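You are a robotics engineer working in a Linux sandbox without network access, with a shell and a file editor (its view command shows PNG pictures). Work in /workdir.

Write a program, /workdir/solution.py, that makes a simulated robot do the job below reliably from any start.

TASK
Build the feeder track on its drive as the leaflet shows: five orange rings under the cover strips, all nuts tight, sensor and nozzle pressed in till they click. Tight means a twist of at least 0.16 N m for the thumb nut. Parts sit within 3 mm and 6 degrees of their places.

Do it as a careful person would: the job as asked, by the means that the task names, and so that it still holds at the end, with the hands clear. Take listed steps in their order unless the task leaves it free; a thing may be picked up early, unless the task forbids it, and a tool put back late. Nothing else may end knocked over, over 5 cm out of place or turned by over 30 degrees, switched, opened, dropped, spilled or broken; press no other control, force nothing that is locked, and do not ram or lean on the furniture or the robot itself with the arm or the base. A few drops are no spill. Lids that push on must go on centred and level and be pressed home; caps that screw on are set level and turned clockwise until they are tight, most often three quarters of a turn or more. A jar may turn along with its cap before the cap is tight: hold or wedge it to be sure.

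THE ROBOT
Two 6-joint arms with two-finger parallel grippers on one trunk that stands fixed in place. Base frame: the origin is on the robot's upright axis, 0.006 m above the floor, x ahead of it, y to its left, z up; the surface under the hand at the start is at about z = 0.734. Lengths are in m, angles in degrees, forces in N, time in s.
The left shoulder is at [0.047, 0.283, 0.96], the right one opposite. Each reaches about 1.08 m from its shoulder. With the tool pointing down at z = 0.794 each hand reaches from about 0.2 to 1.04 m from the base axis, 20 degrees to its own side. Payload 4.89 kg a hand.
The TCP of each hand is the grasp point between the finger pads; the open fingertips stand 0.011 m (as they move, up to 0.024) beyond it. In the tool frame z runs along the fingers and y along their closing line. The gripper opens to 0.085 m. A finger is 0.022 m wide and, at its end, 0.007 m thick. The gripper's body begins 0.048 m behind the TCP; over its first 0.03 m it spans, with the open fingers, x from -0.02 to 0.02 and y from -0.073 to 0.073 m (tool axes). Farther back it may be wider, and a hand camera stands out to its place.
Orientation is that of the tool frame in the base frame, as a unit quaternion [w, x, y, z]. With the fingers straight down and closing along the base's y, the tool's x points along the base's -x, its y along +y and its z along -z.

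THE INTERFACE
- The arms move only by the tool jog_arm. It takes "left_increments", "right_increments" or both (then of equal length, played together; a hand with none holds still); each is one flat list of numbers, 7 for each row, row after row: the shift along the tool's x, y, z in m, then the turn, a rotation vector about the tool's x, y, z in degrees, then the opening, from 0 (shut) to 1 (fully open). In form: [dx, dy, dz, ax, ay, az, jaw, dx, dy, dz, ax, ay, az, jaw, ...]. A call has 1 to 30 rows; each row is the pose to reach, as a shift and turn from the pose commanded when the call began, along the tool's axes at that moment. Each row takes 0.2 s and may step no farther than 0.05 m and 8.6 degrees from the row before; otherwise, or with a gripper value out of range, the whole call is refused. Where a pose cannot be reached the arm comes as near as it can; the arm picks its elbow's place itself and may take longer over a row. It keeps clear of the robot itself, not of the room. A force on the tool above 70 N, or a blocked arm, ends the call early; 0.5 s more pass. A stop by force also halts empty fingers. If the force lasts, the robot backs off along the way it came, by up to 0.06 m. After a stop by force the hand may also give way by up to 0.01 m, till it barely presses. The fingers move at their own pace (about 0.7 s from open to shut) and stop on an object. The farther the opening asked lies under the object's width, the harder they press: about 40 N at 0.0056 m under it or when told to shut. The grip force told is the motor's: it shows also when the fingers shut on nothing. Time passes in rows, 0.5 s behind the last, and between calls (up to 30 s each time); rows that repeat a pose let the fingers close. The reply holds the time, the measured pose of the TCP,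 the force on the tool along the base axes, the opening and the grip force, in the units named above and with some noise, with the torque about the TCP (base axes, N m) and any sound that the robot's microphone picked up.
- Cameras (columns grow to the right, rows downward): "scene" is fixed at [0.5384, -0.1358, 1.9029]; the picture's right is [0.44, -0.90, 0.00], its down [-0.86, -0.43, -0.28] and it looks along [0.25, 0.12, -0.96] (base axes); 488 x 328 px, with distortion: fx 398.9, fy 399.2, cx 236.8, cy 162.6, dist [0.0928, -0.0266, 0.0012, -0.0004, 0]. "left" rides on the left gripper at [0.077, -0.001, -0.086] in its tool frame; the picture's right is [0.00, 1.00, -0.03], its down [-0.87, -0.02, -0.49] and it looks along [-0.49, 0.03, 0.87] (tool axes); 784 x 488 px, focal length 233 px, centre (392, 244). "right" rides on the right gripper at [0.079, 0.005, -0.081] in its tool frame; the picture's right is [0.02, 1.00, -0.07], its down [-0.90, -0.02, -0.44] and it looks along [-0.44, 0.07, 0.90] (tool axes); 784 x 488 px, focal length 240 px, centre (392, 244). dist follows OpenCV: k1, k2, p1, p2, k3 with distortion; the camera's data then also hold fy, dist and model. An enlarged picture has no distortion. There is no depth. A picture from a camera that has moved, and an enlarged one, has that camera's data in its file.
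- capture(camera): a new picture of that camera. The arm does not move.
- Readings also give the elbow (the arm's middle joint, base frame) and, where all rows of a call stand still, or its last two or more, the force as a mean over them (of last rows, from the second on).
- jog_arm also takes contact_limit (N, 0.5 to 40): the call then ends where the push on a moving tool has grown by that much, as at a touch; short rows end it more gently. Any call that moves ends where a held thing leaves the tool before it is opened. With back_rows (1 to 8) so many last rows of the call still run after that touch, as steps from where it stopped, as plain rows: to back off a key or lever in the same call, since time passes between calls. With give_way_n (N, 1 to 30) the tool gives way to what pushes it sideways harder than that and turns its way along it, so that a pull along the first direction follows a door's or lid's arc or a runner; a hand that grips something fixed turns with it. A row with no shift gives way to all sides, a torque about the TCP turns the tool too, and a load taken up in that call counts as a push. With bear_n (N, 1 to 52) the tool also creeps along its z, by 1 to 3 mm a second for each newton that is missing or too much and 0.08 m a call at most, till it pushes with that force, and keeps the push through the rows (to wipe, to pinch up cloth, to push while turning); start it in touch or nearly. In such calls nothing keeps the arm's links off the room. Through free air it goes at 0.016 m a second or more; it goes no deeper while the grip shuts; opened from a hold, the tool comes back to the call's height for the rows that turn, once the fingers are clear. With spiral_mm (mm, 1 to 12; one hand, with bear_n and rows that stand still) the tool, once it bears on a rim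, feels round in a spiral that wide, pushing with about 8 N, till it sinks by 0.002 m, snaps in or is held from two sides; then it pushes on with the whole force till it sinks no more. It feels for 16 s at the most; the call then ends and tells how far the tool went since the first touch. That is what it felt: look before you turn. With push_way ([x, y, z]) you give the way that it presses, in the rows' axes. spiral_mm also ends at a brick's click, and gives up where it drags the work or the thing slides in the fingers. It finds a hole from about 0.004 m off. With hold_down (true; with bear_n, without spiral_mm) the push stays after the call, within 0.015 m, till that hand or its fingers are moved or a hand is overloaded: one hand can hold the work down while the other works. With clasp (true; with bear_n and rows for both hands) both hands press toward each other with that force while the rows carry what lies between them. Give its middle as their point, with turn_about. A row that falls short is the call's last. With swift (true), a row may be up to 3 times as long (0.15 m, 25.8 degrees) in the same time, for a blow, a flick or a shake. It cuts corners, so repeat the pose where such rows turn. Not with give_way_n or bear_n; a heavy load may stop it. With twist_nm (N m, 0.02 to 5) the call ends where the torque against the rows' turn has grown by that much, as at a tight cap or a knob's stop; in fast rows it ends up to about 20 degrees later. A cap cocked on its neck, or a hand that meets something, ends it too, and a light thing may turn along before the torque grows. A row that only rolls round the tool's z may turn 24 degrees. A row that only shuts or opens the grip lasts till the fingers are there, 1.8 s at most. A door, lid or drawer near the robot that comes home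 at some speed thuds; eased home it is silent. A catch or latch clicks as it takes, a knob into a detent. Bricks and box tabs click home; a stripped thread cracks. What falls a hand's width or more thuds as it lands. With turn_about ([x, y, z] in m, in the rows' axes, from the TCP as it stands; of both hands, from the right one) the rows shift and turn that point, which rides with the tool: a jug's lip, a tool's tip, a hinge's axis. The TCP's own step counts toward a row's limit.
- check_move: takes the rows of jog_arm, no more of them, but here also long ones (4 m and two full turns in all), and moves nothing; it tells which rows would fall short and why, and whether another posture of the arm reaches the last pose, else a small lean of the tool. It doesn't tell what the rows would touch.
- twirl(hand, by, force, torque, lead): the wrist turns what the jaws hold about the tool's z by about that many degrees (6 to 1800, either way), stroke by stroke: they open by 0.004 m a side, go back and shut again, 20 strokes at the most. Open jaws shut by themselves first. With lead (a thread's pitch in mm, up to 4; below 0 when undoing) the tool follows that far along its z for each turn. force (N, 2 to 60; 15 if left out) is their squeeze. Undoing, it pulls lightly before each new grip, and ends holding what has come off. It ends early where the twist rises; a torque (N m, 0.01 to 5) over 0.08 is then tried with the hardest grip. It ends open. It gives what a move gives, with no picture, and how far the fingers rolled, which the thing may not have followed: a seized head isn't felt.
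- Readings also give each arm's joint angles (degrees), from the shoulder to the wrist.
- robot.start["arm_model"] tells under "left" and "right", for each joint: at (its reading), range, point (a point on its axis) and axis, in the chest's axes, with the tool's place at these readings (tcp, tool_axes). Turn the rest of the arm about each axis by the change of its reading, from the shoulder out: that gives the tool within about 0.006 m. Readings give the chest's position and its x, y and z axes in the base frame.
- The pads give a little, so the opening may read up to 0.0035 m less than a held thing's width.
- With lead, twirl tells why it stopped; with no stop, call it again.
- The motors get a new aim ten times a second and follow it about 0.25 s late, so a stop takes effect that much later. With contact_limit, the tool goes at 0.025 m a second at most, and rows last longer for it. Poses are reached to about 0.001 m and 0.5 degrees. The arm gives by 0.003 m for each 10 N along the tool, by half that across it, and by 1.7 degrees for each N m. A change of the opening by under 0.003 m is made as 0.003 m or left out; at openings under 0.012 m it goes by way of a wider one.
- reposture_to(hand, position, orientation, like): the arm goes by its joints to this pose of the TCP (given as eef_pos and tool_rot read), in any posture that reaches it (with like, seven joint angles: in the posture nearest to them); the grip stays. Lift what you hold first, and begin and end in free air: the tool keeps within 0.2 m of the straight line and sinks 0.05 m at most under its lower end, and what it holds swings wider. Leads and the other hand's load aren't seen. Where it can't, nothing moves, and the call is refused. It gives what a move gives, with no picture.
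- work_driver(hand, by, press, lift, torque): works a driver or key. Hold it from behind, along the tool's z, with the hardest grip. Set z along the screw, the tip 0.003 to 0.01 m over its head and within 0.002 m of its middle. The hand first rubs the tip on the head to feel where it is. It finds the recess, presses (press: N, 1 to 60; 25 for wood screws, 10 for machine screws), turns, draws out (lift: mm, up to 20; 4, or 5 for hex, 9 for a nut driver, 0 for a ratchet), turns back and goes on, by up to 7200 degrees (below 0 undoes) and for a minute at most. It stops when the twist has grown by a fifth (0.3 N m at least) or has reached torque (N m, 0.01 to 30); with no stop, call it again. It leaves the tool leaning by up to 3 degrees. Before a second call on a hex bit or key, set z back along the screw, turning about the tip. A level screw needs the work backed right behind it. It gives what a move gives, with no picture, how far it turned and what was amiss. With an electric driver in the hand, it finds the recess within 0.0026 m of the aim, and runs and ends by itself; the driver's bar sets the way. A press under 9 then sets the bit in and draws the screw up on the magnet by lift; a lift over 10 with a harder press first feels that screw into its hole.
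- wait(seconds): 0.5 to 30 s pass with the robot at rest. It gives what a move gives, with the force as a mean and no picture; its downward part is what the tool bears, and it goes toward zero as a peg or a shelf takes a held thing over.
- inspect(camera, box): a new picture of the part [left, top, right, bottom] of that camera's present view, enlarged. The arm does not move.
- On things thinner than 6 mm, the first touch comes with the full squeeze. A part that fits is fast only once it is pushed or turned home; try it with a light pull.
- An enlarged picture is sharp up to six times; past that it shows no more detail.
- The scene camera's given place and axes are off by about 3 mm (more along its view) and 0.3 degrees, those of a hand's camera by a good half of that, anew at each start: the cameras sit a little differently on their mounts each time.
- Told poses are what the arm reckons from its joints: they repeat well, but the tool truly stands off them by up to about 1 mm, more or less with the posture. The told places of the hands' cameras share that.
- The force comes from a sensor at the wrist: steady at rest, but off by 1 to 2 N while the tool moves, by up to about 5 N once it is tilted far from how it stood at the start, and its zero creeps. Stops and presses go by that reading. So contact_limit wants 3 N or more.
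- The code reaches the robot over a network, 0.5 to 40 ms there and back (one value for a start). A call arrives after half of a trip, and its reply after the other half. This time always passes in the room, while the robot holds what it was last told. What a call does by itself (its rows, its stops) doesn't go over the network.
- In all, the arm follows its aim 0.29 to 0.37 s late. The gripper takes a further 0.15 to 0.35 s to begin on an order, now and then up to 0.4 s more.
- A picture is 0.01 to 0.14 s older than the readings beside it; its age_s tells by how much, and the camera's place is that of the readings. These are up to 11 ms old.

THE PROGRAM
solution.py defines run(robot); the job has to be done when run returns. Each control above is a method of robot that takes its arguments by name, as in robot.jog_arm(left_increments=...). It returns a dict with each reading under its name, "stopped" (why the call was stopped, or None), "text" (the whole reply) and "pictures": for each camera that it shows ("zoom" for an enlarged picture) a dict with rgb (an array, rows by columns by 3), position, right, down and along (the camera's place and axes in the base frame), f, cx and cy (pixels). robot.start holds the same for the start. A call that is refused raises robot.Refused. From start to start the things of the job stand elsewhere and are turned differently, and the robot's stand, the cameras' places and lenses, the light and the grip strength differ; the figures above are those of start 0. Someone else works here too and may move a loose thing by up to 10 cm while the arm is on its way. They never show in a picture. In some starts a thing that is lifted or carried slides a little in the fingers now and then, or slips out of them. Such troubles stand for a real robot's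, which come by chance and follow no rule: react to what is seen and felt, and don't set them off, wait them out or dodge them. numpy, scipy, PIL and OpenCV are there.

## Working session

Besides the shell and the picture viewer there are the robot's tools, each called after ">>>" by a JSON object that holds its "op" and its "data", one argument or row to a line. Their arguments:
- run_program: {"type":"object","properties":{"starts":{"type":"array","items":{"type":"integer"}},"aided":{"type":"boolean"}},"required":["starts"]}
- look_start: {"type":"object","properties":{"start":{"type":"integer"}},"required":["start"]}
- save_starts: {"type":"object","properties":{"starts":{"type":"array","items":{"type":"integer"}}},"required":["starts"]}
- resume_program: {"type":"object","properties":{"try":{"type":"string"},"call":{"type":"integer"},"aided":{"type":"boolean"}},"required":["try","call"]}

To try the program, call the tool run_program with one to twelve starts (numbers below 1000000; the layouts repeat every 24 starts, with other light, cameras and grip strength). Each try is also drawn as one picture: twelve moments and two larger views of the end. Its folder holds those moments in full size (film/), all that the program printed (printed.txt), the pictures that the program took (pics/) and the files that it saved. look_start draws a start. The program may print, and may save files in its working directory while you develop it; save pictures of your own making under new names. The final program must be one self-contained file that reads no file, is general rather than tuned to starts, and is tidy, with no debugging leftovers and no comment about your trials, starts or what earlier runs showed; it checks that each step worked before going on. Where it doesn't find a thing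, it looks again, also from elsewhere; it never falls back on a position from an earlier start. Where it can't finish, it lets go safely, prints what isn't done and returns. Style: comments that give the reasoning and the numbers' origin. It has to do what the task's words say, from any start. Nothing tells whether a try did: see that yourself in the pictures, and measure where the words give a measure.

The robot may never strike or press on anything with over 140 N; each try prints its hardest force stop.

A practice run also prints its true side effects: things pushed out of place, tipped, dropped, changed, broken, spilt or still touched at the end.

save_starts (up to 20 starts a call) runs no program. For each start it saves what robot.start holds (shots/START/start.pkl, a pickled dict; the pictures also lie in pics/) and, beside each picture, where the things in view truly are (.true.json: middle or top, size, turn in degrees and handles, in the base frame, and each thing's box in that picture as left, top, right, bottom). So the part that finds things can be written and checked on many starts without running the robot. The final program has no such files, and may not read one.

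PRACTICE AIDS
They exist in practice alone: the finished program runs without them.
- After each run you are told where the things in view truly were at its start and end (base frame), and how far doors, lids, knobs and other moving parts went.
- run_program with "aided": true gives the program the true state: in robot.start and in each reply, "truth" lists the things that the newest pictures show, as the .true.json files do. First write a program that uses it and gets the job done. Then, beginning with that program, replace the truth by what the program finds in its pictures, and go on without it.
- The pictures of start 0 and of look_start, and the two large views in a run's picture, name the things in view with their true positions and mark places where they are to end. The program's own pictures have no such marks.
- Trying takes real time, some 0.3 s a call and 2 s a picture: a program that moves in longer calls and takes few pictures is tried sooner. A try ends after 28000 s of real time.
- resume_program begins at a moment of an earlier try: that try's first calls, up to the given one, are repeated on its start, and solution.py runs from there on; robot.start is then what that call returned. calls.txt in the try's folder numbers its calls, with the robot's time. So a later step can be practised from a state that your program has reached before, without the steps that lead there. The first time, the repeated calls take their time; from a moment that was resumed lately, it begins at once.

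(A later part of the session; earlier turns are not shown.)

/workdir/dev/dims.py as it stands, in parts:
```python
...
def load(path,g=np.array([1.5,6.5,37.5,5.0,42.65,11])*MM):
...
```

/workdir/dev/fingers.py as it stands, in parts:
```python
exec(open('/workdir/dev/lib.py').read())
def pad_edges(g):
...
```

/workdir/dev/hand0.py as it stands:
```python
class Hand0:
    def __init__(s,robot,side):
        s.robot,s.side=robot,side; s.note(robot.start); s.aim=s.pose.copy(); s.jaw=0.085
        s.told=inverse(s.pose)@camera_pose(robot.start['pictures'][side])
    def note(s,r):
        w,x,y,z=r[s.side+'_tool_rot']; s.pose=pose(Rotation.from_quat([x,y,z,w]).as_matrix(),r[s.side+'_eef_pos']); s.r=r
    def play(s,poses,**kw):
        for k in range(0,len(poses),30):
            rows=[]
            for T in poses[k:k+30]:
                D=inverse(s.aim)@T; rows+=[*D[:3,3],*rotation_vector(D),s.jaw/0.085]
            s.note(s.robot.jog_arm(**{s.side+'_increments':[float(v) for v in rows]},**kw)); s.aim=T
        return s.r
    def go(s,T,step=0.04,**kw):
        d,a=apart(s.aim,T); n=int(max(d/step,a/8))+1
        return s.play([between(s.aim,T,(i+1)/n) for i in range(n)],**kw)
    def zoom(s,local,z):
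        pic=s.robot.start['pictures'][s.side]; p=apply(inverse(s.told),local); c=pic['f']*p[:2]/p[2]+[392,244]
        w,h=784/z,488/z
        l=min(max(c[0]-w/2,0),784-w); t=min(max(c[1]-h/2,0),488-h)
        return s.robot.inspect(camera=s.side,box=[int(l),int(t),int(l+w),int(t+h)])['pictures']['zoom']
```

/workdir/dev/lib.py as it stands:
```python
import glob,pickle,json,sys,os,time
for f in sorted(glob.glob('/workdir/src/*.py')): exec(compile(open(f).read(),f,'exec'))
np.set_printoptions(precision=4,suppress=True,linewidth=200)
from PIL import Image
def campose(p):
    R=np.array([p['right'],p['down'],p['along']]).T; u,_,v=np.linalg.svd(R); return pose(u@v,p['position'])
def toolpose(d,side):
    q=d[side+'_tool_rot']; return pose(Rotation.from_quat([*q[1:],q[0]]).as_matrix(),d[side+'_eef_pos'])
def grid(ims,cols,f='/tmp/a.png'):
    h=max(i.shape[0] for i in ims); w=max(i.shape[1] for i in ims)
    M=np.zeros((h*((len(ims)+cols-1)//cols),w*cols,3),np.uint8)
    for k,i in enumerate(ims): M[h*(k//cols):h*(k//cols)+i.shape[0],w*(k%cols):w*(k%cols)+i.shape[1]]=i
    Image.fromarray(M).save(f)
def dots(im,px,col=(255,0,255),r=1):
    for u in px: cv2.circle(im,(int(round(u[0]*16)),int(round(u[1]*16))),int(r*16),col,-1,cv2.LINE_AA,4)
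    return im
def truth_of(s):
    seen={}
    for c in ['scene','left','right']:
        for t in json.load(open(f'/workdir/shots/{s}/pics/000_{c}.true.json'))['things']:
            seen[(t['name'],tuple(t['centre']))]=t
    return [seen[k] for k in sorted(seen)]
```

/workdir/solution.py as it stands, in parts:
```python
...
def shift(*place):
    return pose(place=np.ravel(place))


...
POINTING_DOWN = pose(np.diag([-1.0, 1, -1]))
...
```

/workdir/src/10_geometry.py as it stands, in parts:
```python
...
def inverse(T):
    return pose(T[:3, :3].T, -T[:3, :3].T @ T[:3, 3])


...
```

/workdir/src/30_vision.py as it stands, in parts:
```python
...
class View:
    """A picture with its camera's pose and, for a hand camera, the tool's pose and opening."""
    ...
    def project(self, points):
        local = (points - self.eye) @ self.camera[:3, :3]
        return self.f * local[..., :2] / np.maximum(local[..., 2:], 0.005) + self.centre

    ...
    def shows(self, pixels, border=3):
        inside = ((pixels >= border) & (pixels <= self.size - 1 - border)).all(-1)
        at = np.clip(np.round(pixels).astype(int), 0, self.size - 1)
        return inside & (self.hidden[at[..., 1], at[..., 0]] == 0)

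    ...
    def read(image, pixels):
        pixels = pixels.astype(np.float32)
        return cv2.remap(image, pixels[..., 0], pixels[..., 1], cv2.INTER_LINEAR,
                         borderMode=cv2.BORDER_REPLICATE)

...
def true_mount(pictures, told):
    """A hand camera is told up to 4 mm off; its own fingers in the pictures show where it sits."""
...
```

```bash
cd /workdir; sed -e "s/'truth': \[.*\]//" $(ls -d runs/* | tail -1)/printed.txt | grep -v '^left\|^right\|^time' | cut -c1-330
```

```text
go t 2.5 err [0.2 0.4 0.4] [0.28 0.23 0.13] z 0.8004 F [-0.4, -1.1, 0.0] w 0.0851 0.1 None q [ 97.6  89.8 -59.2] [ 97.62  89.81 -59.28] {}
wait t 3.5 err [0.1 0.2 0.1] [ 0.14  0.29 -0.01] z 0.8001 F [0.0, -0.7, 0.1] w 0.0851 0.1 None q [ 97.7  89.9 -59.2] [ 97.6   89.97 -59.09] {}
wait t 5.0 err [0.1 0.3 0.1] [ 0.14  0.29 -0.01] z 0.8001 F [-0.2, -0.8, 0.1] w 0.0851 0.1 None q [ 97.7  89.9 -59.2] [ 97.61  89.97 -59.09] {}
[0.2, 0, 0] t 5.8 err [-0.1  0.3  0.1] [ 0.14  0.29 -0.01] z 0.8001 F [-0.4, -0.7, -0.2] w 0.0851 0.1 None q [ 97.7  89.9 -59.2] [ 97.61  89.97 -59.09] {}
[0.2, 0, 0] t 6.7 err [-0.3  0.3  0.1] [ 0.14  0.29 -0.01] z 0.8001 F [-0.1, -0.6, -0.1] w 0.0851 0.2 None q [ 97.7  89.9 -59.2] [ 97.61  89.97 -59.09] {}
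[-0.2, 0, 0] t 7.6 err [-0.1  0.3  0.1] [ 0.14  0.29 -0.01] z 0.8001 F [-0.1, -0.6, 0.1] w 0.0851 0.1 None q [ 97.7  89.9 -59.2] [ 97.61  89.97 -59.09] {}
[-0.2, 0, 0] t 8.4 err [0.1 0.3 0.1] [ 0.14  0.29 -0.01] z 0.8001 F [-0.3, -0.4, 0.0] w 0.0851 0.1 None q [ 97.7  89.9 -59.2] [ 97.61  89.97 -59.09] {}
[0, 0.2, 0] t 9.3 err [0.1 0.1 0.1] [ 0.14  0.29 -0.01] z 0.8001 F [-0.2, -0.5, 0.0] w 0.0851 0.1 None q [ 97.7  89.9 -59.2] [ 97.61  89.97 -59.09] {}
[0, 0.2, 0] t 10.1 err [ 0.1 -0.1  0.1] [ 0.14  0.29 -0.01] z 0.8001 F [-0.3, -0.8, 0.0] w 0.0851 0.1 None q [ 97.7  89.9 -59.2] [ 97.61  89.97 -59.09] {}
[0, -0.2, 0] t 11.0 err [0.1 0.1 0.1] [ 0.14  0.29 -0.01] z 0.8001 F [-0.2, -0.4, -0.3] w 0.0851 0.0 None q [ 97.7  89.9 -59.2] [ 97.61  89.97 -59.09] {}
[0, -0.2, 0] t 11.8 err [0.1 0.3 0.1] [ 0.14  0.29 -0.01] z 0.8001 F [0.0, -0.1, -0.1] w 0.0851 0.0 None q [ 97.7  89.9 -59.2] [ 97.61  89.97 -59.09] {}
[0, 0, -10] t 13.1 err [-0.1  0.1  0.1] [ 0.14  0.29 -0.01] z 0.7901 F [0.3, 0.3, 0.6] w 0.0851 0.2 None q [ 98.   89.9 -59.2] [ 97.91  89.97 -59.11] {}
[0, 0, -5] t 14.1 err [0.2 0.3 0.3] [ 0.14  0.29 -0.01] z 0.7853 F [0.0, -0.1, 0.2] w 0.0851 0.1 None q [ 98.1  89.9 -59.2] [ 97.98  89.97 -59.08] {}
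[0, 0, 0] t 15.0 err [0.2 0.3 0.2] [ 0.14  0.29 -0.01] z 0.7852 F [0.3, -0.2, 0.0] w 0.0851 0.1 None q [ 98.1  89.9 -59.2] [ 97.98  89.97 -59.08] {}
jaw t 16.4 err [0.2 0.3 0.2] [ 0.14  0.29 -0.01] z 0.7852 F [0.4, 0.1, 0.1] w 0.0295 0.0 None q [ 98.1  89.9 -59.2] [ 97.98  89.97 -59.08] {}
jaw t 17.7 err [0.2 0.3 0.2] [ 0.14  0.29 -0.01] z 0.7852 F [0.0, -0.1, -0.3] w 0.0 32.2 None q [ 98.1  89.9 -59.2] [ 97.98  89.97 -59.08] {}
touch t 19.9 err [-0.2  0.1  7.2] [ 0.14  0.29 -0.01] z 0.7572 F [0.1, -0.1, 0.8] w 0.0 32.5 stopped in row 4 (right hand): the force on the tool changed by as much as was asked; the commanded pose now lies on the row's line, as far along as the tool got q [ 98.6  89.9 -59.2] [ 98.57  89.97 -59.11] {}
wait t 20.9 err [0. 0. 0.] [0. 0. 0.] z 0.7572 F [0.2, 0.2, 0.1] w 0.0 32.0 None q [ 98.6  89.9 -59.2] [ 98.57  89.97 -59.11] {}
press2 t 21.8 err [0. 0. 2.] [ 0.04 -0.11 -0.  ] z 0.7572 F [-1.2, 0.3, 4.3] w 0.0 32.5 None q [ 98.6  89.9 -59.2] [ 98.65  89.89 -59.14] {}
up t 22.6 err [-0.2  0.2  0.1] [0. 0. 0.] z 0.7673 F [0.0, -1.4, -0.4] w 0.0 32.3 None q [ 98.5  89.9 -59.2] [ 98.46  89.97 -59.1 ] {}
touch t 27.2 err [ 0.2 -0.5  7.3] [ 0.01 -0.36 -0.01] z 0.7573 F [0.0, 0.6, 0.2] w 0.0 32.1 stopped in row 11 (right hand): the force on the tool changed by as much as was asked; the commanded pose now lies on the row's line, as far along as the tool got q [ 99.1  89.9 -59.2] [ 99.03  89.87 -59.19] {}
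wait t 28.2 err [0. 0. 0.] [0. 0. 0.] z 0.7573 F [0.0, 0.4, -0.2] w 0.0 32.2 None q [ 99.1  89.9 -59.2] [ 99.03  89.87 -59.19] {}
press2 t 29.0 err [0.1 0.  2. ] [-0.11 -0.04 -0.  ] z 0.7573 F [-1.4, 0.7, 4.4] w 0.0 32.3 None q [ 99.1  90.  -59.2] [ 99.05  89.96 -59.15] {}
up t 29.9 err [-0.4  0.2  0. ] [0. 0. 0.] z 0.7673 F [1.0, -0.3, -0.7] w 0.0 32.2 None q [ 99.   89.9 -59.2] [ 98.96  89.87 -59.18] {}
touch t 34.6 err [ 0.3 -0.2  7.4] [-0.25  0.03 -0.01] z 0.7574 F [1.0, -0.4, 0.9] w 0.0 32.7 stopped in row 12 (right hand): the force on the tool changed by as much as was asked; the commanded pose now lies on the row's line, as far along as the tool got q [ 98.8  90.2 -59.1] [ 98.72  90.25 -59.01] {}
wait t 35.6 err [0. 0. 0.] [0. 0. 0.] z 0.7574 F [0.9, -0.1, 0.5] w 0.0 32.3 None q [ 98.8  90.3 -59. ] [ 98.72  90.25 -59.01] {}
press2 t 36.5 err [0. 0. 2.] [ 0.04 -0.11  0.  ] z 0.7574 F [-0.3, -0.3, 4.8] w 0.0 32.1 None q [ 98.8  90.2 -59.1] [ 98.81  90.18 -59.04] {}
up t 37.4 err [-0.5  0.  -0.1] [0. 0. 0.] z 0.7673 F [0.8, -0.2, -0.1] w 0.0 32.3 None q [ 98.7  90.3 -59.1] [ 98.67  90.25 -59.03] {}
bear t 40.6 err [  0.3  -0.1 -10.1] [-0.07 -0.15  0.  ] z 0.7573 F [-5.6, 1.2, 21.0] w 0.0 32.2 None q [ 98.8  90.2 -59.1] [ 98.85  90.27 -59.03] {}
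wait t 41.6 err [0. 0. 0.] [0. 0. 0.] z 0.7573 F [-5.6, 1.2, 20.8] w 0.0 32.3 None q [ 98.8  90.2 -59.1] [ 98.85  90.27 -59.03] {}
up t 42.5 err [-0.1  0.2 -9.2] [ 0.07  0.15 -0.  ] z 0.7681 F [0.5, -0.2, -0.1] w 0.0 31.8 None q [ 98.6  90.3 -59.1] [ 98.58  90.25 -59.02] {}
0.9 t 45.8 err [-0.6  0.1  0.6] [-0.11 -0.    0.34] z 0.8506 F [-0.1, -0.4, -0.2] w 0.0 32.5 None q [47.1 90.1 -1.2] [47.06 90.11 -1.26] {}
down t 47.6 err [0.  0.3 0.7] [-0.   -0.11 -0.23] z 0.8407 F [1.0, -0.7, 1.0] w 0.0 32.2 None q [47.6 90.  -0.8] [47.63 90.   -0.71] {}
0.94 t 48.7 err [0.2 0.5 0.5] [-0.   -0.   -0.23] z 0.8505 F [0.5, -0.4, 0.0] w 0.0 32.3 None q [30.  90.  -0.7] [29.87 90.   -0.65] {}
down t 50.5 err [0.1 0.  0.4] [-0.   -0.11 -0.23] z 0.8404 F [-0.2, -0.3, 0.6] w 0.0 32.4 None q [30.9 90.  -0.7] [31.1  90.   -0.68] {}
0.95 t 51.4 err [-0.1  0.2  1. ] [-0.   -0.11 -0.23] z 0.8510 F [-0.1, -0.6, 0.5] w 0.0 32.1 None q [24.4 90.  -0.7] [24.41 90.   -0.66] {}
down t 53.2 err [-0.2  0.2  1.1] [-0.   -0.11 -0.23] z 0.8411 F [-0.5, -0.3, -0.6] w 0.0 32.0 None q [25.4 90.  -0.7] [25.51 90.   -0.66] {}
0.955 t 54.1 err [-0.5  0.   0.3] [-0.   -0.11 -0.23] z 0.8503 F [0.6, 0.0, 0.0] w 0.0 32.1 None q [21.1 90.  -0.7] [21.29 90.   -0.67] {}
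down t 55.9 err [0.  0.3 0.6] [-0.   -0.11 -0.23] z 0.8406 F [0.3, -0.2, 0.0] w 0.0 32.6 None q [22.  90.  -0.7] [22.04 90.   -0.65] {}
0.96 t 56.9 err [0.2 0.3 1.5] [-0.   -0.11 -0.23] z 0.8515 F [0.3, -0.9, -0.9] w 0.0 32.4 None q [16.3 90.  -0.7] [16.22 90.   -0.64] {}
down t 58.7 err [0.  0.5 1. ] [-0.   -0.11 -0.23] z 0.8410 F [0.0, -0.1, 0.0] w 0.0 32.1 None q [18.  90.  -0.7] [17.96 90.   -0.63] {}
0.963 t 59.6 err [-0.3  0.   0.3] [-0.   -0.11 -0.23] z 0.8503 F [0.4, 0.1, 0.1] w 0.0 31.9 None q [13.8 90.  -0.7] [13.82 90.   -0.66] {}
down t 61.4 err [0.3 0.1 1.3] [-0.   -0.11 -0.23] z 0.8413 F [0.2, -1.3, 0.8] w 0.0 32.1 None q [14.7 90.  -0.7] [14.74 90.   -0.65] {}
tilt t 65.5 err [-0.3 -0.3  0.9] [0.32 0.11 0.15] z 0.9009 F [0.9, -0.4, -0.1] w 0.0 32.2 None q [ 79.8  69.  124.1] [ 79.75  68.87 123.95] {}
wait t 66.5 err [-0.2 -0.1  0.9] [0.12 0.01 0.08] z 0.9009 F [1.0, -0.1, -0.2] w 0.0 32.3 None q [ 79.7  69.1 124. ] [ 79.79  69.1  123.99] {}
```

```bash
cd /workdir; cat src/*.py dev/hand0.py > solution.py; cat >> solution.py <<'EOF'
import pickle
def run(robot):
    H={s:Hand0(robot,s) for s in ('left','right')}
    out=[]
    for s,k in (('left',1),('right',-1)):
        H[s].go(shift(0.62,0.5*k,1.0)@POINTING_DOWN)
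    for s,k in (('left',1),('right',-1)):
        h=H[s]
        for y in (-1,1): out.append(('finger',s,h.zoom([0,y*0.045,-0.005],3.5)))
        for x,y in ((0.66,0.52),(0.87,0.52),(0.87,0.29),(0.83,0.06),(0.66,0.06),(0.66,0.29)):
            h.go(shift(x,y*k,1.0)@POINTING_DOWN); robot.wait(seconds=0.5)
            out.append(('survey',s,h.zoom([0.03,0,0.25],1.7)))
            if x==0.83: out.append(('wide',s,robot.capture(camera=s)['pictures'][s]))
        h.go(shift(0.62,0.5*k,1.0)@POINTING_DOWN)
    pickle.dump((robot.start,out),open('survey.pkl','wb'))
EOF
```

```text
(no output)
```

>>> {"op": "run_program", "data": {
  "starts": [0,1,2,3,4,5,6,7,8,9,10,11],
  "aided": true
}}

```text
start 0: the program ran to its end; ended at 41 s after 46 calls; force stops 0; side effects: none; picture: runs/007_start0/film.png
truly, at the start (base frame, m): track bed middle [0.96, 0.258, 0.752], turned -88.0 degrees; guide rail middle [0.886, 0.256, 0.753], turned -88.0 degrees; cover strip middle [0.789, 0.252, 0.757], turned -88.0 degrees; guide rail middle [0.838, 0.254, 0.753], turned -88.0 degrees; cover strip middle [0.649, 0.276, 0.742], turned -113.0 degrees; stop block middle [0.771, -0.056, 0.747], turned 13.0 degrees; air block middle [0.925, -0.053, 0.747], turned 100.0 degrees; trial ring middle [0.837, -0.163, 0.752], turned -94.0 degrees; trial ring middle [0.834, -0.212, 0.752], turned -94.0 degrees; trial ring middle [0.831, -0.262, 0.752], turned -94.0 degrees; trial ring middle [0.828, -0.312, 0.752], turned -94.0 degrees; trial ring middle [0.825, -0.362, 0.752], turned -94.0 degrees; queue sensor middle [0.79, -0.458, 0.741], turned -179.0 degrees; blast nozzle middle [0.628, -0.247, 0.741], turned -134.0 degrees; thumb nut middle [0.685, 0.121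, 0.741], turned -43.0 degrees; thumb nut middle [0.63, -0.17, 0.741], turned 157.0 degrees
truly, at the end (base frame, m): track bed middle [0.96, 0.258, 0.752], turned -88.0 degrees; guide rail middle [0.886, 0.256, 0.753], turned -88.0 degrees; cover strip middle [0.789, 0.252, 0.757], turned -88.0 degrees; guide rail middle [0.838, 0.254, 0.753], turned -88.0 degrees; cover strip middle [0.649, 0.276, 0.742], turned -113.0 degrees; stop block middle [0.771, -0.056, 0.747], turned 13.0 degrees; air block middle [0.925, -0.053, 0.747], turned 100.0 degrees; trial ring middle [0.837, -0.163, 0.752], turned -94.0 degrees; trial ring middle [0.834, -0.212, 0.752], turned -94.0 degrees; trial ring middle [0.831, -0.262, 0.752], turned -94.0 degrees; trial ring middle [0.828, -0.312, 0.752], turned -94.0 degrees; trial ring middle [0.825, -0.362, 0.752], turned -94.0 degrees; queue sensor middle [0.79, -0.458, 0.741], turned -179.0 degrees; blast nozzle middle [0.628, -0.247, 0.741], turned -134.0 degrees; thumb nut middle [0.685, 0.121, 0.741], turned -43.0 degrees; thumb nut middle [0.63, -0.17, 0.741], turned 157.0 degrees

start 1: the program ran to its end; ended at 42 s after 46 calls; force stops 0; side effects: none; picture: runs/007_start1/film.png
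truly, at the start (base frame, m): track bed middle [0.888, 0.224, 0.753], turned -106.0 degrees; guide rail middle [0.815, 0.231, 0.754], turned -103.0 degrees; cover strip middle [0.68, 0.066, 0.743], turned -163.0 degrees; guide rail middle [0.744, 0.223, 0.754], turned -77.0 degrees; cover strip middle [0.6, 0.273, 0.745], turned -120.0 degrees; stop block middle [0.709, -0.266, 0.749], turned 140.0 degrees; air block middle [0.821, -0.383, 0.749], turned 35.0 degrees; trial ring middle [0.785, -0.245, 0.752], turned 88.0 degrees; trial ring middle [0.784, -0.293, 0.752], turned 71.0 degrees; trial ring middle [0.777, -0.344, 0.752], turned -92.0 degrees; trial ring middle [0.771, -0.39, 0.752], turned 78.0 degrees; trial ring middle [0.766, -0.436, 0.752], turned -78.0 degrees; queue sensor middle [0.946, -0.061, 0.742], turned -48.0 degrees; blast nozzle middle [0.67, -0.211, 0.742], turned 96.0 degrees; thumb nut middle [0.916, -0.153, 0.742], turned -147.0 degrees; thumb nut middle [0.966, -0.335, 0.742], turned 32.0 degrees
truly, at the end (base frame, m): track bed middle [0.888, 0.224, 0.753], turned -106.0 degrees; guide rail middle [0.815, 0.231, 0.754], turned -103.0 degrees; cover strip middle [0.68, 0.066, 0.743], turned -163.0 degrees; guide rail middle [0.744, 0.223, 0.754], turned -77.0 degrees; cover strip middle [0.6, 0.273, 0.745], turned -120.0 degrees; stop block middle [0.709, -0.266, 0.749], turned 140.0 degrees; air block middle [0.821, -0.383, 0.749], turned 35.0 degrees; trial ring middle [0.785, -0.245, 0.752], turned 88.0 degrees; trial ring middle [0.784, -0.293, 0.752], turned 71.0 degrees; trial ring middle [0.777, -0.344, 0.752], turned -92.0 degrees; trial ring middle [0.771, -0.39, 0.752], turned 78.0 degrees; trial ring middle [0.766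, -0.436, 0.752], turned -78.0 degrees; queue sensor middle [0.946, -0.061, 0.742], turned -48.0 degrees; blast nozzle middle [0.67, -0.211, 0.742], turned 96.0 degrees; thumb nut middle [0.916, -0.153, 0.742], turned -147.0 degrees; thumb nut middle [0.966, -0.335, 0.742], turned 32.0 degrees

start 2: the program ran to its end; ended at 44 s after 46 calls; force stops 0; side effects: none; picture: runs/007_start2/film.png
truly, at the start (base frame, m): track bed middle [0.814, 0.281, 0.75], turned 95.0 degrees; guide rail middle [0.751, 0.3, 0.75], turned 91.0 degrees; cover strip middle [0.621, 0.361, 0.751], turned 124.0 degrees; guide rail middle [0.709, 0.315, 0.75], turned 95.0 degrees; cover strip middle [0.655, 0.037, 0.741], turned 103.0 degrees; stop block middle [0.756, -0.168, 0.747], turned -75.0 degrees; air block middle [1.015, -0.341, 0.747], turned -143.0 degrees; trial ring middle [0.793, -0.252, 0.749], turned -75.0 degrees; trial ring middle [0.806, -0.299, 0.749], turned 105.0 degrees; trial ring middle [0.818, -0.345, 0.749], turned 105.0 degrees; trial ring middle [0.839, -0.388, 0.749], turned 118.0 degrees; trial ring middle [0.844, -0.438, 0.749], turned 105.0 degrees; queue sensor middle [0.761, -0.466, 0.74], turned 176.0 degrees; blast nozzle middle [0.899, -0.4, 0.74], turned 164.0 degrees; thumb nut middle [0.981, -0.094, 0.74], turned -158.0 degrees; thumb nut middle [0.71, -0.457, 0.74], turned -52.0 degrees
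truly, at the end (base frame, m): track bed middle [0.814, 0.281, 0.75], turned 95.0 degrees; guide rail middle [0.751, 0.3, 0.75], turned 91.0 degrees; cover strip middle [0.621, 0.361, 0.751], turned 124.0 degrees; guide rail middle [0.709, 0.315, 0.75], turned 95.0 degrees; cover strip middle [0.655, 0.037, 0.741], turned 103.0 degrees; stop block middle [0.756, -0.168, 0.747], turned -75.0 degrees; air block middle [1.015, -0.341, 0.747], turned -143.0 degrees; trial ring middle [0.793, -0.252, 0.749], turned -75.0 degrees; trial ring middle [0.806, -0.299, 0.749], turned 105.0 degrees; trial ring middle [0.818, -0.345, 0.749], turned 105.0 degrees; trial ring middle [0.839, -0.388, 0.749], turned 118.0 degrees; trial ring middle [0.844, -0.438, 0.749], turned 105.0 degrees; queue sensor middle [0.761, -0.466, 0.74], turned 176.0 degrees; blast nozzle middle [0.899, -0.4, 0.74], turned 164.0 degrees; thumb nut middle [0.981, -0.094, 0.74], turned -158.0 degrees; thumb nut middle [0.71, -0.457, 0.74], turned -52.0 degrees

start 3: the program ran to its end; ended at 42 s after 46 calls; force stops 0; side effects: none; picture: runs/007_start3/film.png
truly, at the start (base frame, m): track bed middle [0.992, 0.073, 0.765], turned -96.0 degrees; guide rail middle [0.921, 0.08, 0.766], turned -96.0 degrees; cover strip middle [0.925, -0.169, 0.755], turned 84.0 degrees; guide rail middle [0.875, 0.085, 0.766], turned -96.0 degrees; cover strip middle [0.762, -0.154, 0.755], turned 116.0 degrees; stop block middle [0.729, -0.648, 0.761], turned 123.0 degrees; air block middle [0.962, -0.269, 0.761], turned -16.0 degrees; trial ring middle [0.833, -0.348, 0.763], turned -102.0 degrees; trial ring middle [0.823, -0.393, 0.763], turned -102.0 degrees; trial ring middle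 [0.813, -0.439, 0.763], turned -102.0 degrees; trial ring middle [0.804, -0.484, 0.763], turned -102.0 degrees; trial ring middle [0.794, -0.529, 0.763], turned -102.0 degrees; queue sensor middle [0.636, -0.364, 0.754], turned 171.0 degrees; blast nozzle middle [0.758, -0.358, 0.754], turned 118.0 degrees; thumb nut middle [1.01, -0.243, 0.755], turned -54.0 degrees; thumb nut middle [0.666, -0.317, 0.755], turned 99.0 degrees
truly, at the end (base frame, m): track bed middle [0.992, 0.073, 0.765], turned -96.0 degrees; guide rail middle [0.921, 0.08, 0.766], turned -96.0 degrees; cover strip middle [0.925, -0.169, 0.755], turned 84.0 degrees; guide rail middle [0.875, 0.085, 0.766], turned -96.0 degrees; cover strip middle [0.762, -0.154, 0.755], turned 116.0 degrees; stop block middle [0.729, -0.648, 0.761], turned 123.0 degrees; air block middle [0.962, -0.269, 0.761], turned -16.0 degrees; trial ring middle [0.833, -0.348, 0.763], turned -102.0 degrees; trial ring middle [0.823, -0.393, 0.763], turned -102.0 degrees; trial ring middle [0.813, -0.439, 0.763], turned -102.0 degrees; trial ring middle [0.804, -0.484, 0.763], turned -102.0 degrees; trial ring middle [0.794, -0.529, 0.763], turned -102.0 degrees; queue sensor middle [0.636, -0.364, 0.754], turned 171.0 degrees; blast nozzle middle [0.758, -0.358, 0.754], turned 118.0 degrees; thumb nut middle [1.01, -0.243, 0.755], turned -54.0 degrees; thumb nut middle [0.666, -0.317, 0.755], turned 99.0 degrees

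start 4: the program ran to its end; ended at 43 s after 46 calls; force stops 0; side effects: none; picture: runs/007_start4/film.png
truly, at the start (base frame, m): track bed middle [1.008, 0.333, 0.754], turned 93.0 degrees; guide rail middle [0.946, 0.292, 0.755], turned 99.0 degrees; cover strip middle [0.68, 0.098, 0.746], turned 81.0 degrees; guide rail middle [0.9, 0.298, 0.755], turned 102.0 degrees; cover strip middle [0.743, 0.295, 0.754], turned 166.0 degrees; stop block middle [0.655, -0.369, 0.753], turned -103.0 degrees; air block middle [0.932, -0.107, 0.753], turned 124.0 degrees; trial ring middle [0.772, -0.278, 0.754], turned 92.0 degrees; trial ring middle [0.768, -0.333, 0.754], turned 92.0 degrees; trial ring middle [0.778, -0.38, 0.754], turned 85.0 degrees; trial ring middle [0.763, -0.424, 0.754], turned 91.0 degrees; trial ring middle [0.782, -0.476, 0.754], turned 82.0 degrees; queue sensor middle [0.607, -0.516, 0.745], turned -139.0 degrees; blast nozzle middle [0.597, -0.365, 0.745], turned 117.0 degrees; thumb nut middle [0.647, -0.232, 0.746], turned -98.0 degrees; thumb nut middle [0.73, 0.071, 0.746], turned -17.0 degrees
truly, at the end (base frame, m): track bed middle [1.008, 0.333, 0.754], turned 93.0 degrees; guide rail middle [0.946, 0.292, 0.755], turned 99.0 degrees; cover strip middle [0.68, 0.098, 0.746], turned 81.0 degrees; guide rail middle [0.9, 0.298, 0.755], turned 102.0 degrees; cover strip middle [0.743, 0.295, 0.754], turned 166.0 degrees; stop block middle [0.655, -0.369, 0.753], turned -103.0 degrees; air block middle [0.932, -0.107, 0.753], turned 124.0 degrees; trial ring middle [0.772, -0.278, 0.754], turned 92.0 degrees; trial ring middle [0.768, -0.333, 0.754], turned 92.0 degrees; trial ring middle [0.778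, -0.38, 0.754], turned 85.0 degrees; trial ring middle [0.763, -0.424, 0.754], turned 91.0 degrees; trial ring middle [0.782, -0.476, 0.754], turned 82.0 degrees; queue sensor middle [0.607, -0.516, 0.745], turned -139.0 degrees; blast nozzle middle [0.597, -0.365, 0.745], turned 117.0 degrees; thumb nut middle [0.647, -0.232, 0.746], turned -98.0 degrees; thumb nut middle [0.73, 0.071, 0.746], turned -17.0 degrees

start 5: the program ran to its end; ended at 41 s after 46 calls; force stops 0; side effects: none; picture: runs/007_start5/film.png
truly, at the start (base frame, m): track bed middle [0.874, 0.381, 0.766], turned 107.0 degrees; guide rail middle [0.808, 0.373, 0.767], turned -69.0 degrees; cover strip middle [0.702, 0.355, 0.771], turned -69.0 degrees; guide rail middle [0.757, 0.362, 0.767], turned 98.0 degrees; cover strip middle [0.662, 0.277, 0.769], turned -33.0 degrees; stop block middle [0.693, -0.039, 0.762], turned 171.0 degrees; air block middle [0.857, -0.153, 0.762], turned -19.0 degrees; trial ring middle [0.785, -0.176, 0.765], turned -78.0 degrees; trial ring middle [0.773, -0.227, 0.765], turned -70.0 degrees; trial ring middle [0.771, -0.278, 0.765], turned -95.0 degrees; trial ring middle [0.772, -0.331, 0.765], turned 103.0 degrees; trial ring middle [0.771, -0.384, 0.765], turned 111.0 degrees; queue sensor middle [0.988, -0.061, 0.756], turned 57.0 degrees; blast nozzle middle [0.696, -0.202, 0.756], turned 3.0 degrees; thumb nut middle [0.842, -0.319, 0.756], turned 50.0 degrees; thumb nut middle [0.977, -0.271, 0.756], turned -94.0 degrees
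truly, at the end (base frame, m): track bed middle [0.874, 0.381, 0.766], turned 107.0 degrees; guide rail middle [0.808, 0.373, 0.767], turned -69.0 degrees; cover strip middle [0.702, 0.355, 0.771], turned -69.0 degrees; guide rail middle [0.757, 0.362, 0.767], turned 98.0 degrees; cover strip middle [0.662, 0.277, 0.769], turned -33.0 degrees; stop block middle [0.693, -0.039, 0.762], turned 171.0 degrees; air block middle [0.857, -0.153, 0.762], turned -19.0 degrees; trial ring middle [0.785, -0.176, 0.765], turned -78.0 degrees; trial ring middle [0.773, -0.227, 0.765], turned -70.0 degrees; trial ring middle [0.771, -0.278, 0.765], turned -95.0 degrees; trial ring middle [0.772, -0.331, 0.765], turned 103.0 degrees; trial ring middle [0.771, -0.384, 0.765], turned 111.0 degrees; queue sensor middle [0.988, -0.061, 0.756], turned 57.0 degrees; blast nozzle middle [0.696, -0.202, 0.756], turned 3.0 degrees; thumb nut middle [0.842, -0.319, 0.756], turned 50.0 degrees; thumb nut middle [0.977, -0.271, 0.756], turned -94.0 degrees

start 6: the program ran to its end; ended at 41 s after 46 calls; force stops 0; side effects: none; picture: runs/007_start6/film.png
truly, at the start (base frame, m): track bed middle [0.903, 0.412, 0.76], turned -78.0 degrees; guide rail middle [0.819, 0.381, 0.761], turned -76.0 degrees; cover strip middle [0.654, 0.478, 0.76], turned -38.0 degrees; guide rail middle [0.753, 0.406, 0.761], turned -99.0 degrees; cover strip middle [0.653, 0.271, 0.755], turned 41.0 degrees; stop block middle [0.754, -0.121, 0.758], turned 6.0 degrees; air block middle [1.028, -0.31, 0.758], turned -164.0 degrees; trial ring middle [0.901, -0.065, 0.761], turned 107.0 degrees; trial ring middle [0.902, -0.117, 0.761], turned -98.0 degrees; trial ring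 middle [0.906, -0.171, 0.761], turned -105.0 degrees; trial ring middle [0.914, -0.225, 0.761], turned 103.0 degrees; trial ring middle [0.913, -0.279, 0.761], turned 89.0 degrees; queue sensor middle [0.754, -0.049, 0.751], turned -69.0 degrees; blast nozzle middle [0.967, 0.102, 0.751], turned 82.0 degrees; thumb nut middle [0.745, 0.004, 0.752], turned 77.0 degrees; thumb nut middle [0.823, -0.285, 0.752], turned 55.0 degrees
truly, at the end (base frame, m): track bed middle [0.903, 0.412, 0.76], turned -78.0 degrees; guide rail middle [0.819, 0.381, 0.761], turned -76.0 degrees; cover strip middle [0.654, 0.478, 0.76], turned -38.0 degrees; guide rail middle [0.753, 0.406, 0.761], turned -99.0 degrees; cover strip middle [0.653, 0.271, 0.755], turned 41.0 degrees; stop block middle [0.754, -0.121, 0.758], turned 6.0 degrees; air block middle [1.028, -0.31, 0.758], turned -164.0 degrees; trial ring middle [0.901, -0.065, 0.761], turned 107.0 degrees; trial ring middle [0.902, -0.117, 0.761], turned -98.0 degrees; trial ring middle [0.906, -0.171, 0.761], turned -105.0 degrees; trial ring middle [0.914, -0.225, 0.761], turned 103.0 degrees; trial ring middle [0.913, -0.279, 0.761], turned 89.0 degrees; queue sensor middle [0.754, -0.049, 0.751], turned -69.0 degrees; blast nozzle middle [0.967, 0.102, 0.751], turned 82.0 degrees; thumb nut middle [0.745, 0.004, 0.752], turned 77.0 degrees; thumb nut middle [0.823, -0.285, 0.752], turned 55.0 degrees

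start 7: the program ran to its end; ended at 41 s after 46 calls; force stops 0; side effects: none; picture: runs/007_start7/film.png
truly, at the start (base frame, m): track bed middle [0.961, 0.266, 0.757], turned 99.0 degrees; guide rail middle [0.88, 0.262, 0.758], turned 83.0 degrees; cover strip middle [0.761, 0.026, 0.748], turned 77.0 degrees; guide rail middle [0.812, 0.279, 0.758], turned 73.0 degrees; cover strip middle [0.75, 0.358, 0.757], turned 112.0 degrees; stop block middle [0.845, -0.555, 0.754], turned 96.0 degrees; air block middle [0.764, -0.12, 0.754], turned -33.0 degrees; trial ring middle [0.858, -0.241, 0.757], turned 90.0 degrees; trial ring middle [0.854, -0.287, 0.757], turned 107.0 degrees; trial ring middle [0.846, -0.336, 0.757], turned 80.0 degrees; trial ring middle [0.841, -0.391, 0.757], turned 75.0 degrees; trial ring middle [0.84, -0.436, 0.757], turned 90.0 degrees; queue sensor middle [0.961, -0.047, 0.747], turned 60.0 degrees; blast nozzle middle [0.656, -0.175, 0.747], turned 98.0 degrees; thumb nut middle [0.722, -0.417, 0.748], turned 49.0 degrees; thumb nut middle [0.779, -0.344, 0.748], turned -26.0 degrees
truly, at the end (base frame, m): track bed middle [0.961, 0.266, 0.757], turned 99.0 degrees; guide rail middle [0.88, 0.262, 0.758], turned 83.0 degrees; cover strip middle [0.761, 0.026, 0.748], turned 77.0 degrees; guide rail middle [0.812, 0.279, 0.758], turned 73.0 degrees; cover strip middle [0.75, 0.358, 0.757], turned 112.0 degrees; stop block middle [0.845, -0.555, 0.754], turned 96.0 degrees; air block middle [0.764, -0.12, 0.754], turned -33.0 degrees; trial ring middle [0.858, -0.241, 0.757], turned 90.0 degrees; trial ring middle [0.854, -0.287, 0.757], turned 107.0 degrees; trial ring middle [0.846, -0.336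, 0.757], turned 80.0 degrees; trial ring middle [0.841, -0.391, 0.757], turned 75.0 degrees; trial ring middle [0.84, -0.436, 0.757], turned 90.0 degrees; queue sensor middle [0.961, -0.047, 0.747], turned 60.0 degrees; blast nozzle middle [0.656, -0.175, 0.747], turned 98.0 degrees; thumb nut middle [0.722, -0.417, 0.748], turned 49.0 degrees; thumb nut middle [0.779, -0.344, 0.748], turned -26.0 degrees

start 8: the program ran to its end; ended at 42 s after 46 calls; force stops 0; side effects: none; picture: runs/007_start8/film.png
truly, at the start (base frame, m): track bed middle [0.83, 0.608, 0.752], turned 102.0 degrees; guide rail middle [0.758, 0.585, 0.752], turned 111.0 degrees; cover strip middle [0.714, 0.388, 0.736], turned 18.0 degrees; guide rail middle [0.699, 0.588, 0.752], turned 111.0 degrees; cover strip middle [0.532, 0.551, 0.743], turned -82.0 degrees; stop block middle [0.963, -0.168, 0.749], turned 35.0 degrees; air block middle [0.902, -0.033, 0.749], turned 76.0 degrees; trial ring middle [0.804, 0.062, 0.751], turned 105.0 degrees; trial ring middle [0.825, 0.009, 0.751], turned 132.0 degrees; trial ring middle [0.848, -0.03, 0.751], turned 117.0 degrees; trial ring middle [0.871, -0.072, 0.751], turned -69.0 degrees; trial ring middle [0.889, -0.12, 0.751], turned -75.0 degrees; queue sensor middle [0.921, 0.193, 0.742], turned 120.0 degrees; blast nozzle middle [0.907, 0.311, 0.742], turned -24.0 degrees; thumb nut middle [0.761, -0.11, 0.742], turned 154.0 degrees; thumb nut middle [0.63, 0.225, 0.742], turned -5.0 degrees
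truly, at the end (base frame, m): track bed middle [0.83, 0.608, 0.752], turned 102.0 degrees; guide rail middle [0.758, 0.585, 0.752], turned 111.0 degrees; cover strip middle [0.714, 0.388, 0.736], turned 18.0 degrees; guide rail middle [0.699, 0.588, 0.752], turned 111.0 degrees; cover strip middle [0.532, 0.551, 0.743], turned -82.0 degrees; stop block middle [0.963, -0.168, 0.749], turned 35.0 degrees; air block middle [0.902, -0.033, 0.749], turned 76.0 degrees; trial ring middle [0.804, 0.062, 0.751], turned 105.0 degrees; trial ring middle [0.825, 0.009, 0.751], turned 132.0 degrees; trial ring middle [0.848, -0.03, 0.751], turned 117.0 degrees; trial ring middle [0.871, -0.072, 0.751], turned -69.0 degrees; trial ring middle [0.889, -0.12, 0.751], turned -75.0 degrees; queue sensor middle [0.921, 0.193, 0.742], turned 120.0 degrees; blast nozzle middle [0.907, 0.311, 0.742], turned -24.0 degrees; thumb nut middle [0.761, -0.11, 0.742], turned 154.0 degrees; thumb nut middle [0.63, 0.225, 0.742], turned -5.0 degrees

start 9: the program ran to its end; ended at 45 s after 46 calls; force stops 0; side effects: none; picture: runs/007_start9/film.png
truly, at the start (base frame, m): track bed middle [0.902, 0.236, 0.754], turned 66.0 degrees; guide rail middle [0.832, 0.234, 0.754], turned 71.0 degrees; cover strip middle [0.718, 0.071, 0.745], turned 5.0 degrees; guide rail middle [0.784, 0.241, 0.754], turned -98.0 degrees; cover strip middle [0.743, 0.264, 0.759], turned -108.0 degrees; stop block middle [0.746, -0.468, 0.751], turned 138.0 degrees; air block middle [0.629, -0.2, 0.751], turned 18.0 degrees; trial ring middle [0.845, -0.256, 0.752], turned 80.0 degrees; trial ring middle [0.836, -0.304, 0.752], turned 80.0 degrees; trial ring middle [0.837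, -0.353, 0.752], turned 94.0 degrees; trial ring middle [0.819, -0.4, 0.752], turned 80.0 degrees; trial ring middle [0.802, -0.447, 0.752], turned 87.0 degrees; queue sensor middle [0.678, -0.169, 0.744], turned -175.0 degrees; blast nozzle middle [0.71, -0.382, 0.744], turned -65.0 degrees; thumb nut middle [0.961, 0.003, 0.744], turned 158.0 degrees; thumb nut middle [0.968, -0.11, 0.744], turned 38.0 degrees
truly, at the end (base frame, m): track bed middle [0.902, 0.236, 0.754], turned 66.0 degrees; guide rail middle [0.832, 0.234, 0.754], turned 71.0 degrees; cover strip middle [0.718, 0.071, 0.745], turned 5.0 degrees; guide rail middle [0.784, 0.241, 0.754], turned -98.0 degrees; cover strip middle [0.743, 0.264, 0.759], turned -108.0 degrees; stop block middle [0.746, -0.468, 0.751], turned 138.0 degrees; air block middle [0.629, -0.2, 0.751], turned 18.0 degrees; trial ring middle [0.845, -0.256, 0.752], turned 80.0 degrees; trial ring middle [0.836, -0.304, 0.752], turned 80.0 degrees; trial ring middle [0.837, -0.353, 0.752], turned 94.0 degrees; trial ring middle [0.819, -0.4, 0.752], turned 80.0 degrees; trial ring middle [0.802, -0.447, 0.752], turned 87.0 degrees; queue sensor middle [0.678, -0.169, 0.744], turned -175.0 degrees; blast nozzle middle [0.71, -0.382, 0.744], turned -65.0 degrees; thumb nut middle [0.961, 0.003, 0.744], turned 158.0 degrees; thumb nut middle [0.968, -0.11, 0.744], turned 38.0 degrees

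start 10: the program ran to its end; ended at 41 s after 46 calls; force stops 0; side effects: none; picture: runs/007_start10/film.png
truly, at the start (base frame, m): track bed middle [0.93, 0.378, 0.754], turned -91.0 degrees; guide rail middle [0.872, 0.388, 0.754], turned 88.0 degrees; cover strip middle [0.663, 0.242, 0.749], turned 75.0 degrees; guide rail middle [0.808, 0.407, 0.754], turned 88.0 degrees; cover strip middle [0.737, 0.257, 0.75], turned -86.0 degrees; stop block middle [0.743, 0.128, 0.752], turned -34.0 degrees; air block middle [1.02, 0.166, 0.752], turned -88.0 degrees; trial ring middle [0.879, -0.051, 0.753], turned 94.0 degrees; trial ring middle [0.864, -0.1, 0.753], turned 93.0 degrees; trial ring middle [0.881, -0.155, 0.753], turned 96.0 degrees; trial ring middle [0.877, -0.215, 0.753], turned 165.0 degrees; trial ring middle [0.879, -0.265, 0.753], turned 92.0 degrees; queue sensor middle [0.712, -0.204, 0.745], turned 146.0 degrees; blast nozzle middle [0.718, -0.327, 0.744], turned -42.0 degrees; thumb nut middle [0.805, 0.028, 0.745], turned 21.0 degrees; thumb nut middle [0.665, 0.043, 0.745], turned -99.0 degrees
truly, at the end (base frame, m): track bed middle [0.93, 0.378, 0.754], turned -91.0 degrees; guide rail middle [0.872, 0.388, 0.754], turned 88.0 degrees; cover strip middle [0.663, 0.242, 0.749], turned 75.0 degrees; guide rail middle [0.808, 0.407, 0.754], turned 88.0 degrees; cover strip middle [0.737, 0.257, 0.75], turned -86.0 degrees; stop block middle [0.743, 0.128, 0.752], turned -34.0 degrees; air block middle [1.02, 0.166, 0.752], turned -88.0 degrees; trial ring middle [0.879, -0.051, 0.753], turned 94.0 degrees; trial ring middle [0.864, -0.1, 0.753], turned 93.0 degrees; trial ring middle [0.881, -0.155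, 0.753], turned 96.0 degrees; trial ring middle [0.877, -0.215, 0.753], turned 165.0 degrees; trial ring middle [0.879, -0.265, 0.753], turned 92.0 degrees; queue sensor middle [0.712, -0.204, 0.745], turned 146.0 degrees; blast nozzle middle [0.718, -0.327, 0.744], turned -42.0 degrees; thumb nut middle [0.805, 0.028, 0.745], turned 21.0 degrees; thumb nut middle [0.665, 0.043, 0.745], turned -99.0 degrees

start 11: the program ran to its end; ended at 43 s after 46 calls; force stops 0; side effects: none; picture: runs/007_start11/film.png
truly, at the start (base frame, m): track bed middle [1.01, 0.229, 0.759], turned 100.0 degrees; guide rail middle [0.939, 0.2, 0.759], turned 99.0 degrees; cover strip middle [0.675, 0.263, 0.75], turned 71.0 degrees; guide rail middle [0.903, 0.214, 0.759], turned 93.0 degrees; cover strip middle [0.82, 0.18, 0.764], turned 133.0 degrees; stop block middle [0.766, -0.011, 0.756], turned 41.0 degrees; air block middle [0.62, -0.378, 0.756], turned -47.0 degrees; trial ring middle [0.835, -0.254, 0.758], turned -114.0 degrees; trial ring middle [0.83, -0.311, 0.758], turned 83.0 degrees; trial ring middle [0.818, -0.366, 0.758], turned 100.0 degrees; trial ring middle [0.816, -0.412, 0.758], turned -83.0 degrees; trial ring middle [0.811, -0.467, 0.758], turned 88.0 degrees; queue sensor middle [0.737, -0.258, 0.749], turned -123.0 degrees; blast nozzle middle [1.015, -0.399, 0.749], turned 90.0 degrees; thumb nut middle [0.632, -0.318, 0.749], turned 8.0 degrees; thumb nut middle [0.68, -0.474, 0.749], turned -41.0 degrees
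truly, at the end (base frame, m): track bed middle [1.01, 0.229, 0.759], turned 100.0 degrees; guide rail middle [0.939, 0.2, 0.759], turned 99.0 degrees; cover strip middle [0.675, 0.263, 0.75], turned 71.0 degrees; guide rail middle [0.903, 0.214, 0.759], turned 93.0 degrees; cover strip middle [0.82, 0.18, 0.764], turned 133.0 degrees; stop block middle [0.766, -0.011, 0.756], turned 41.0 degrees; air block middle [0.62, -0.378, 0.756], turned -47.0 degrees; trial ring middle [0.835, -0.254, 0.758], turned -114.0 degrees; trial ring middle [0.83, -0.311, 0.758], turned 83.0 degrees; trial ring middle [0.818, -0.366, 0.758], turned 100.0 degrees; trial ring middle [0.816, -0.412, 0.758], turned -83.0 degrees; trial ring middle [0.811, -0.467, 0.758], turned 88.0 degrees; queue sensor middle [0.737, -0.258, 0.749], turned -123.0 degrees; blast nozzle middle [1.015, -0.399, 0.749], turned 90.0 degrees; thumb nut middle [0.632, -0.318, 0.749], turned 8.0 degrees; thumb nut middle [0.68, -0.474, 0.749], turned -41.0 degrees
```

```bash
cd /workdir; mkdir -p data; for d in runs/*; do [ -f $d/survey.pkl ] && cp $d/survey.pkl data/survey_${d##*start}.pkl; done; ls data; df -h . | tail -1
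```

```text
survey_0.pkl
survey_1.pkl
survey_10.pkl
survey_11.pkl
survey_2.pkl
survey_3.pkl
survey_4.pkl
survey_5.pkl
survey_6.pkl
survey_7.pkl
survey_8.pkl
survey_9.pkl
/dev/vda        252G  2.3G   79G   3% /
```

```bash
cd /workdir; cat >> dev/lib.py <<'EOF'
def load_survey(s):
    st,out=pickle.load(open(f'/workdir/data/survey_{s}.pkl','rb')); V={}
    for side in ('left','right'):
        M=inverse(toolpose(st,side))@campose(st['pictures'][side])
        Mt=true_mount([o[2] for o in out if o[:2]==('finger',side)],M)
        for n,sd,p in out:
            if sd==side and n!='finger':
                tool=campose(p)@inverse(M); V.setdefault(n,[]).append(View(p,tool@Mt,tool,0.085))
    return V
EOF
cat > /tmp/t.py <<'EOF'
exec(open('/workdir/dev/lib.py').read())
ims=[]
for s in range(12):
    V=load_survey(s)['survey']
    z=[t for t in truth_of(s) if t['name']=='stop block'][0]['foot_top_z'][0]+0.012
    ys,xs=np.meshgrid(np.arange(0.78,-0.72,-0.002),np.arange(1.12,0.48,-0.002))
    P=np.dstack([xs,ys,xs*0+z]); best=np.zeros(xs.shape); im=np.zeros(xs.shape+(3,),np.uint8)
    for v in V:
        u=v.project(P); w=v.shows(u)/np.linalg.norm(P-v.eye,axis=-1); m=w>best
        im[m]=v.read(v.rgb,u)[m]; best[m]=w[m]
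    for k in (-1,1):
        im[np.abs(np.hypot(xs-0.06,ys-k*0.42)-0.912)<0.001]=(255,255,0)
    cv2.putText(im,str(s),(5,20),0,0.7,(255,0,255),2)
    ims.append(im)
grid(ims,2)
EOF
python3 /tmp/t.py
```

```text
(no output)
```

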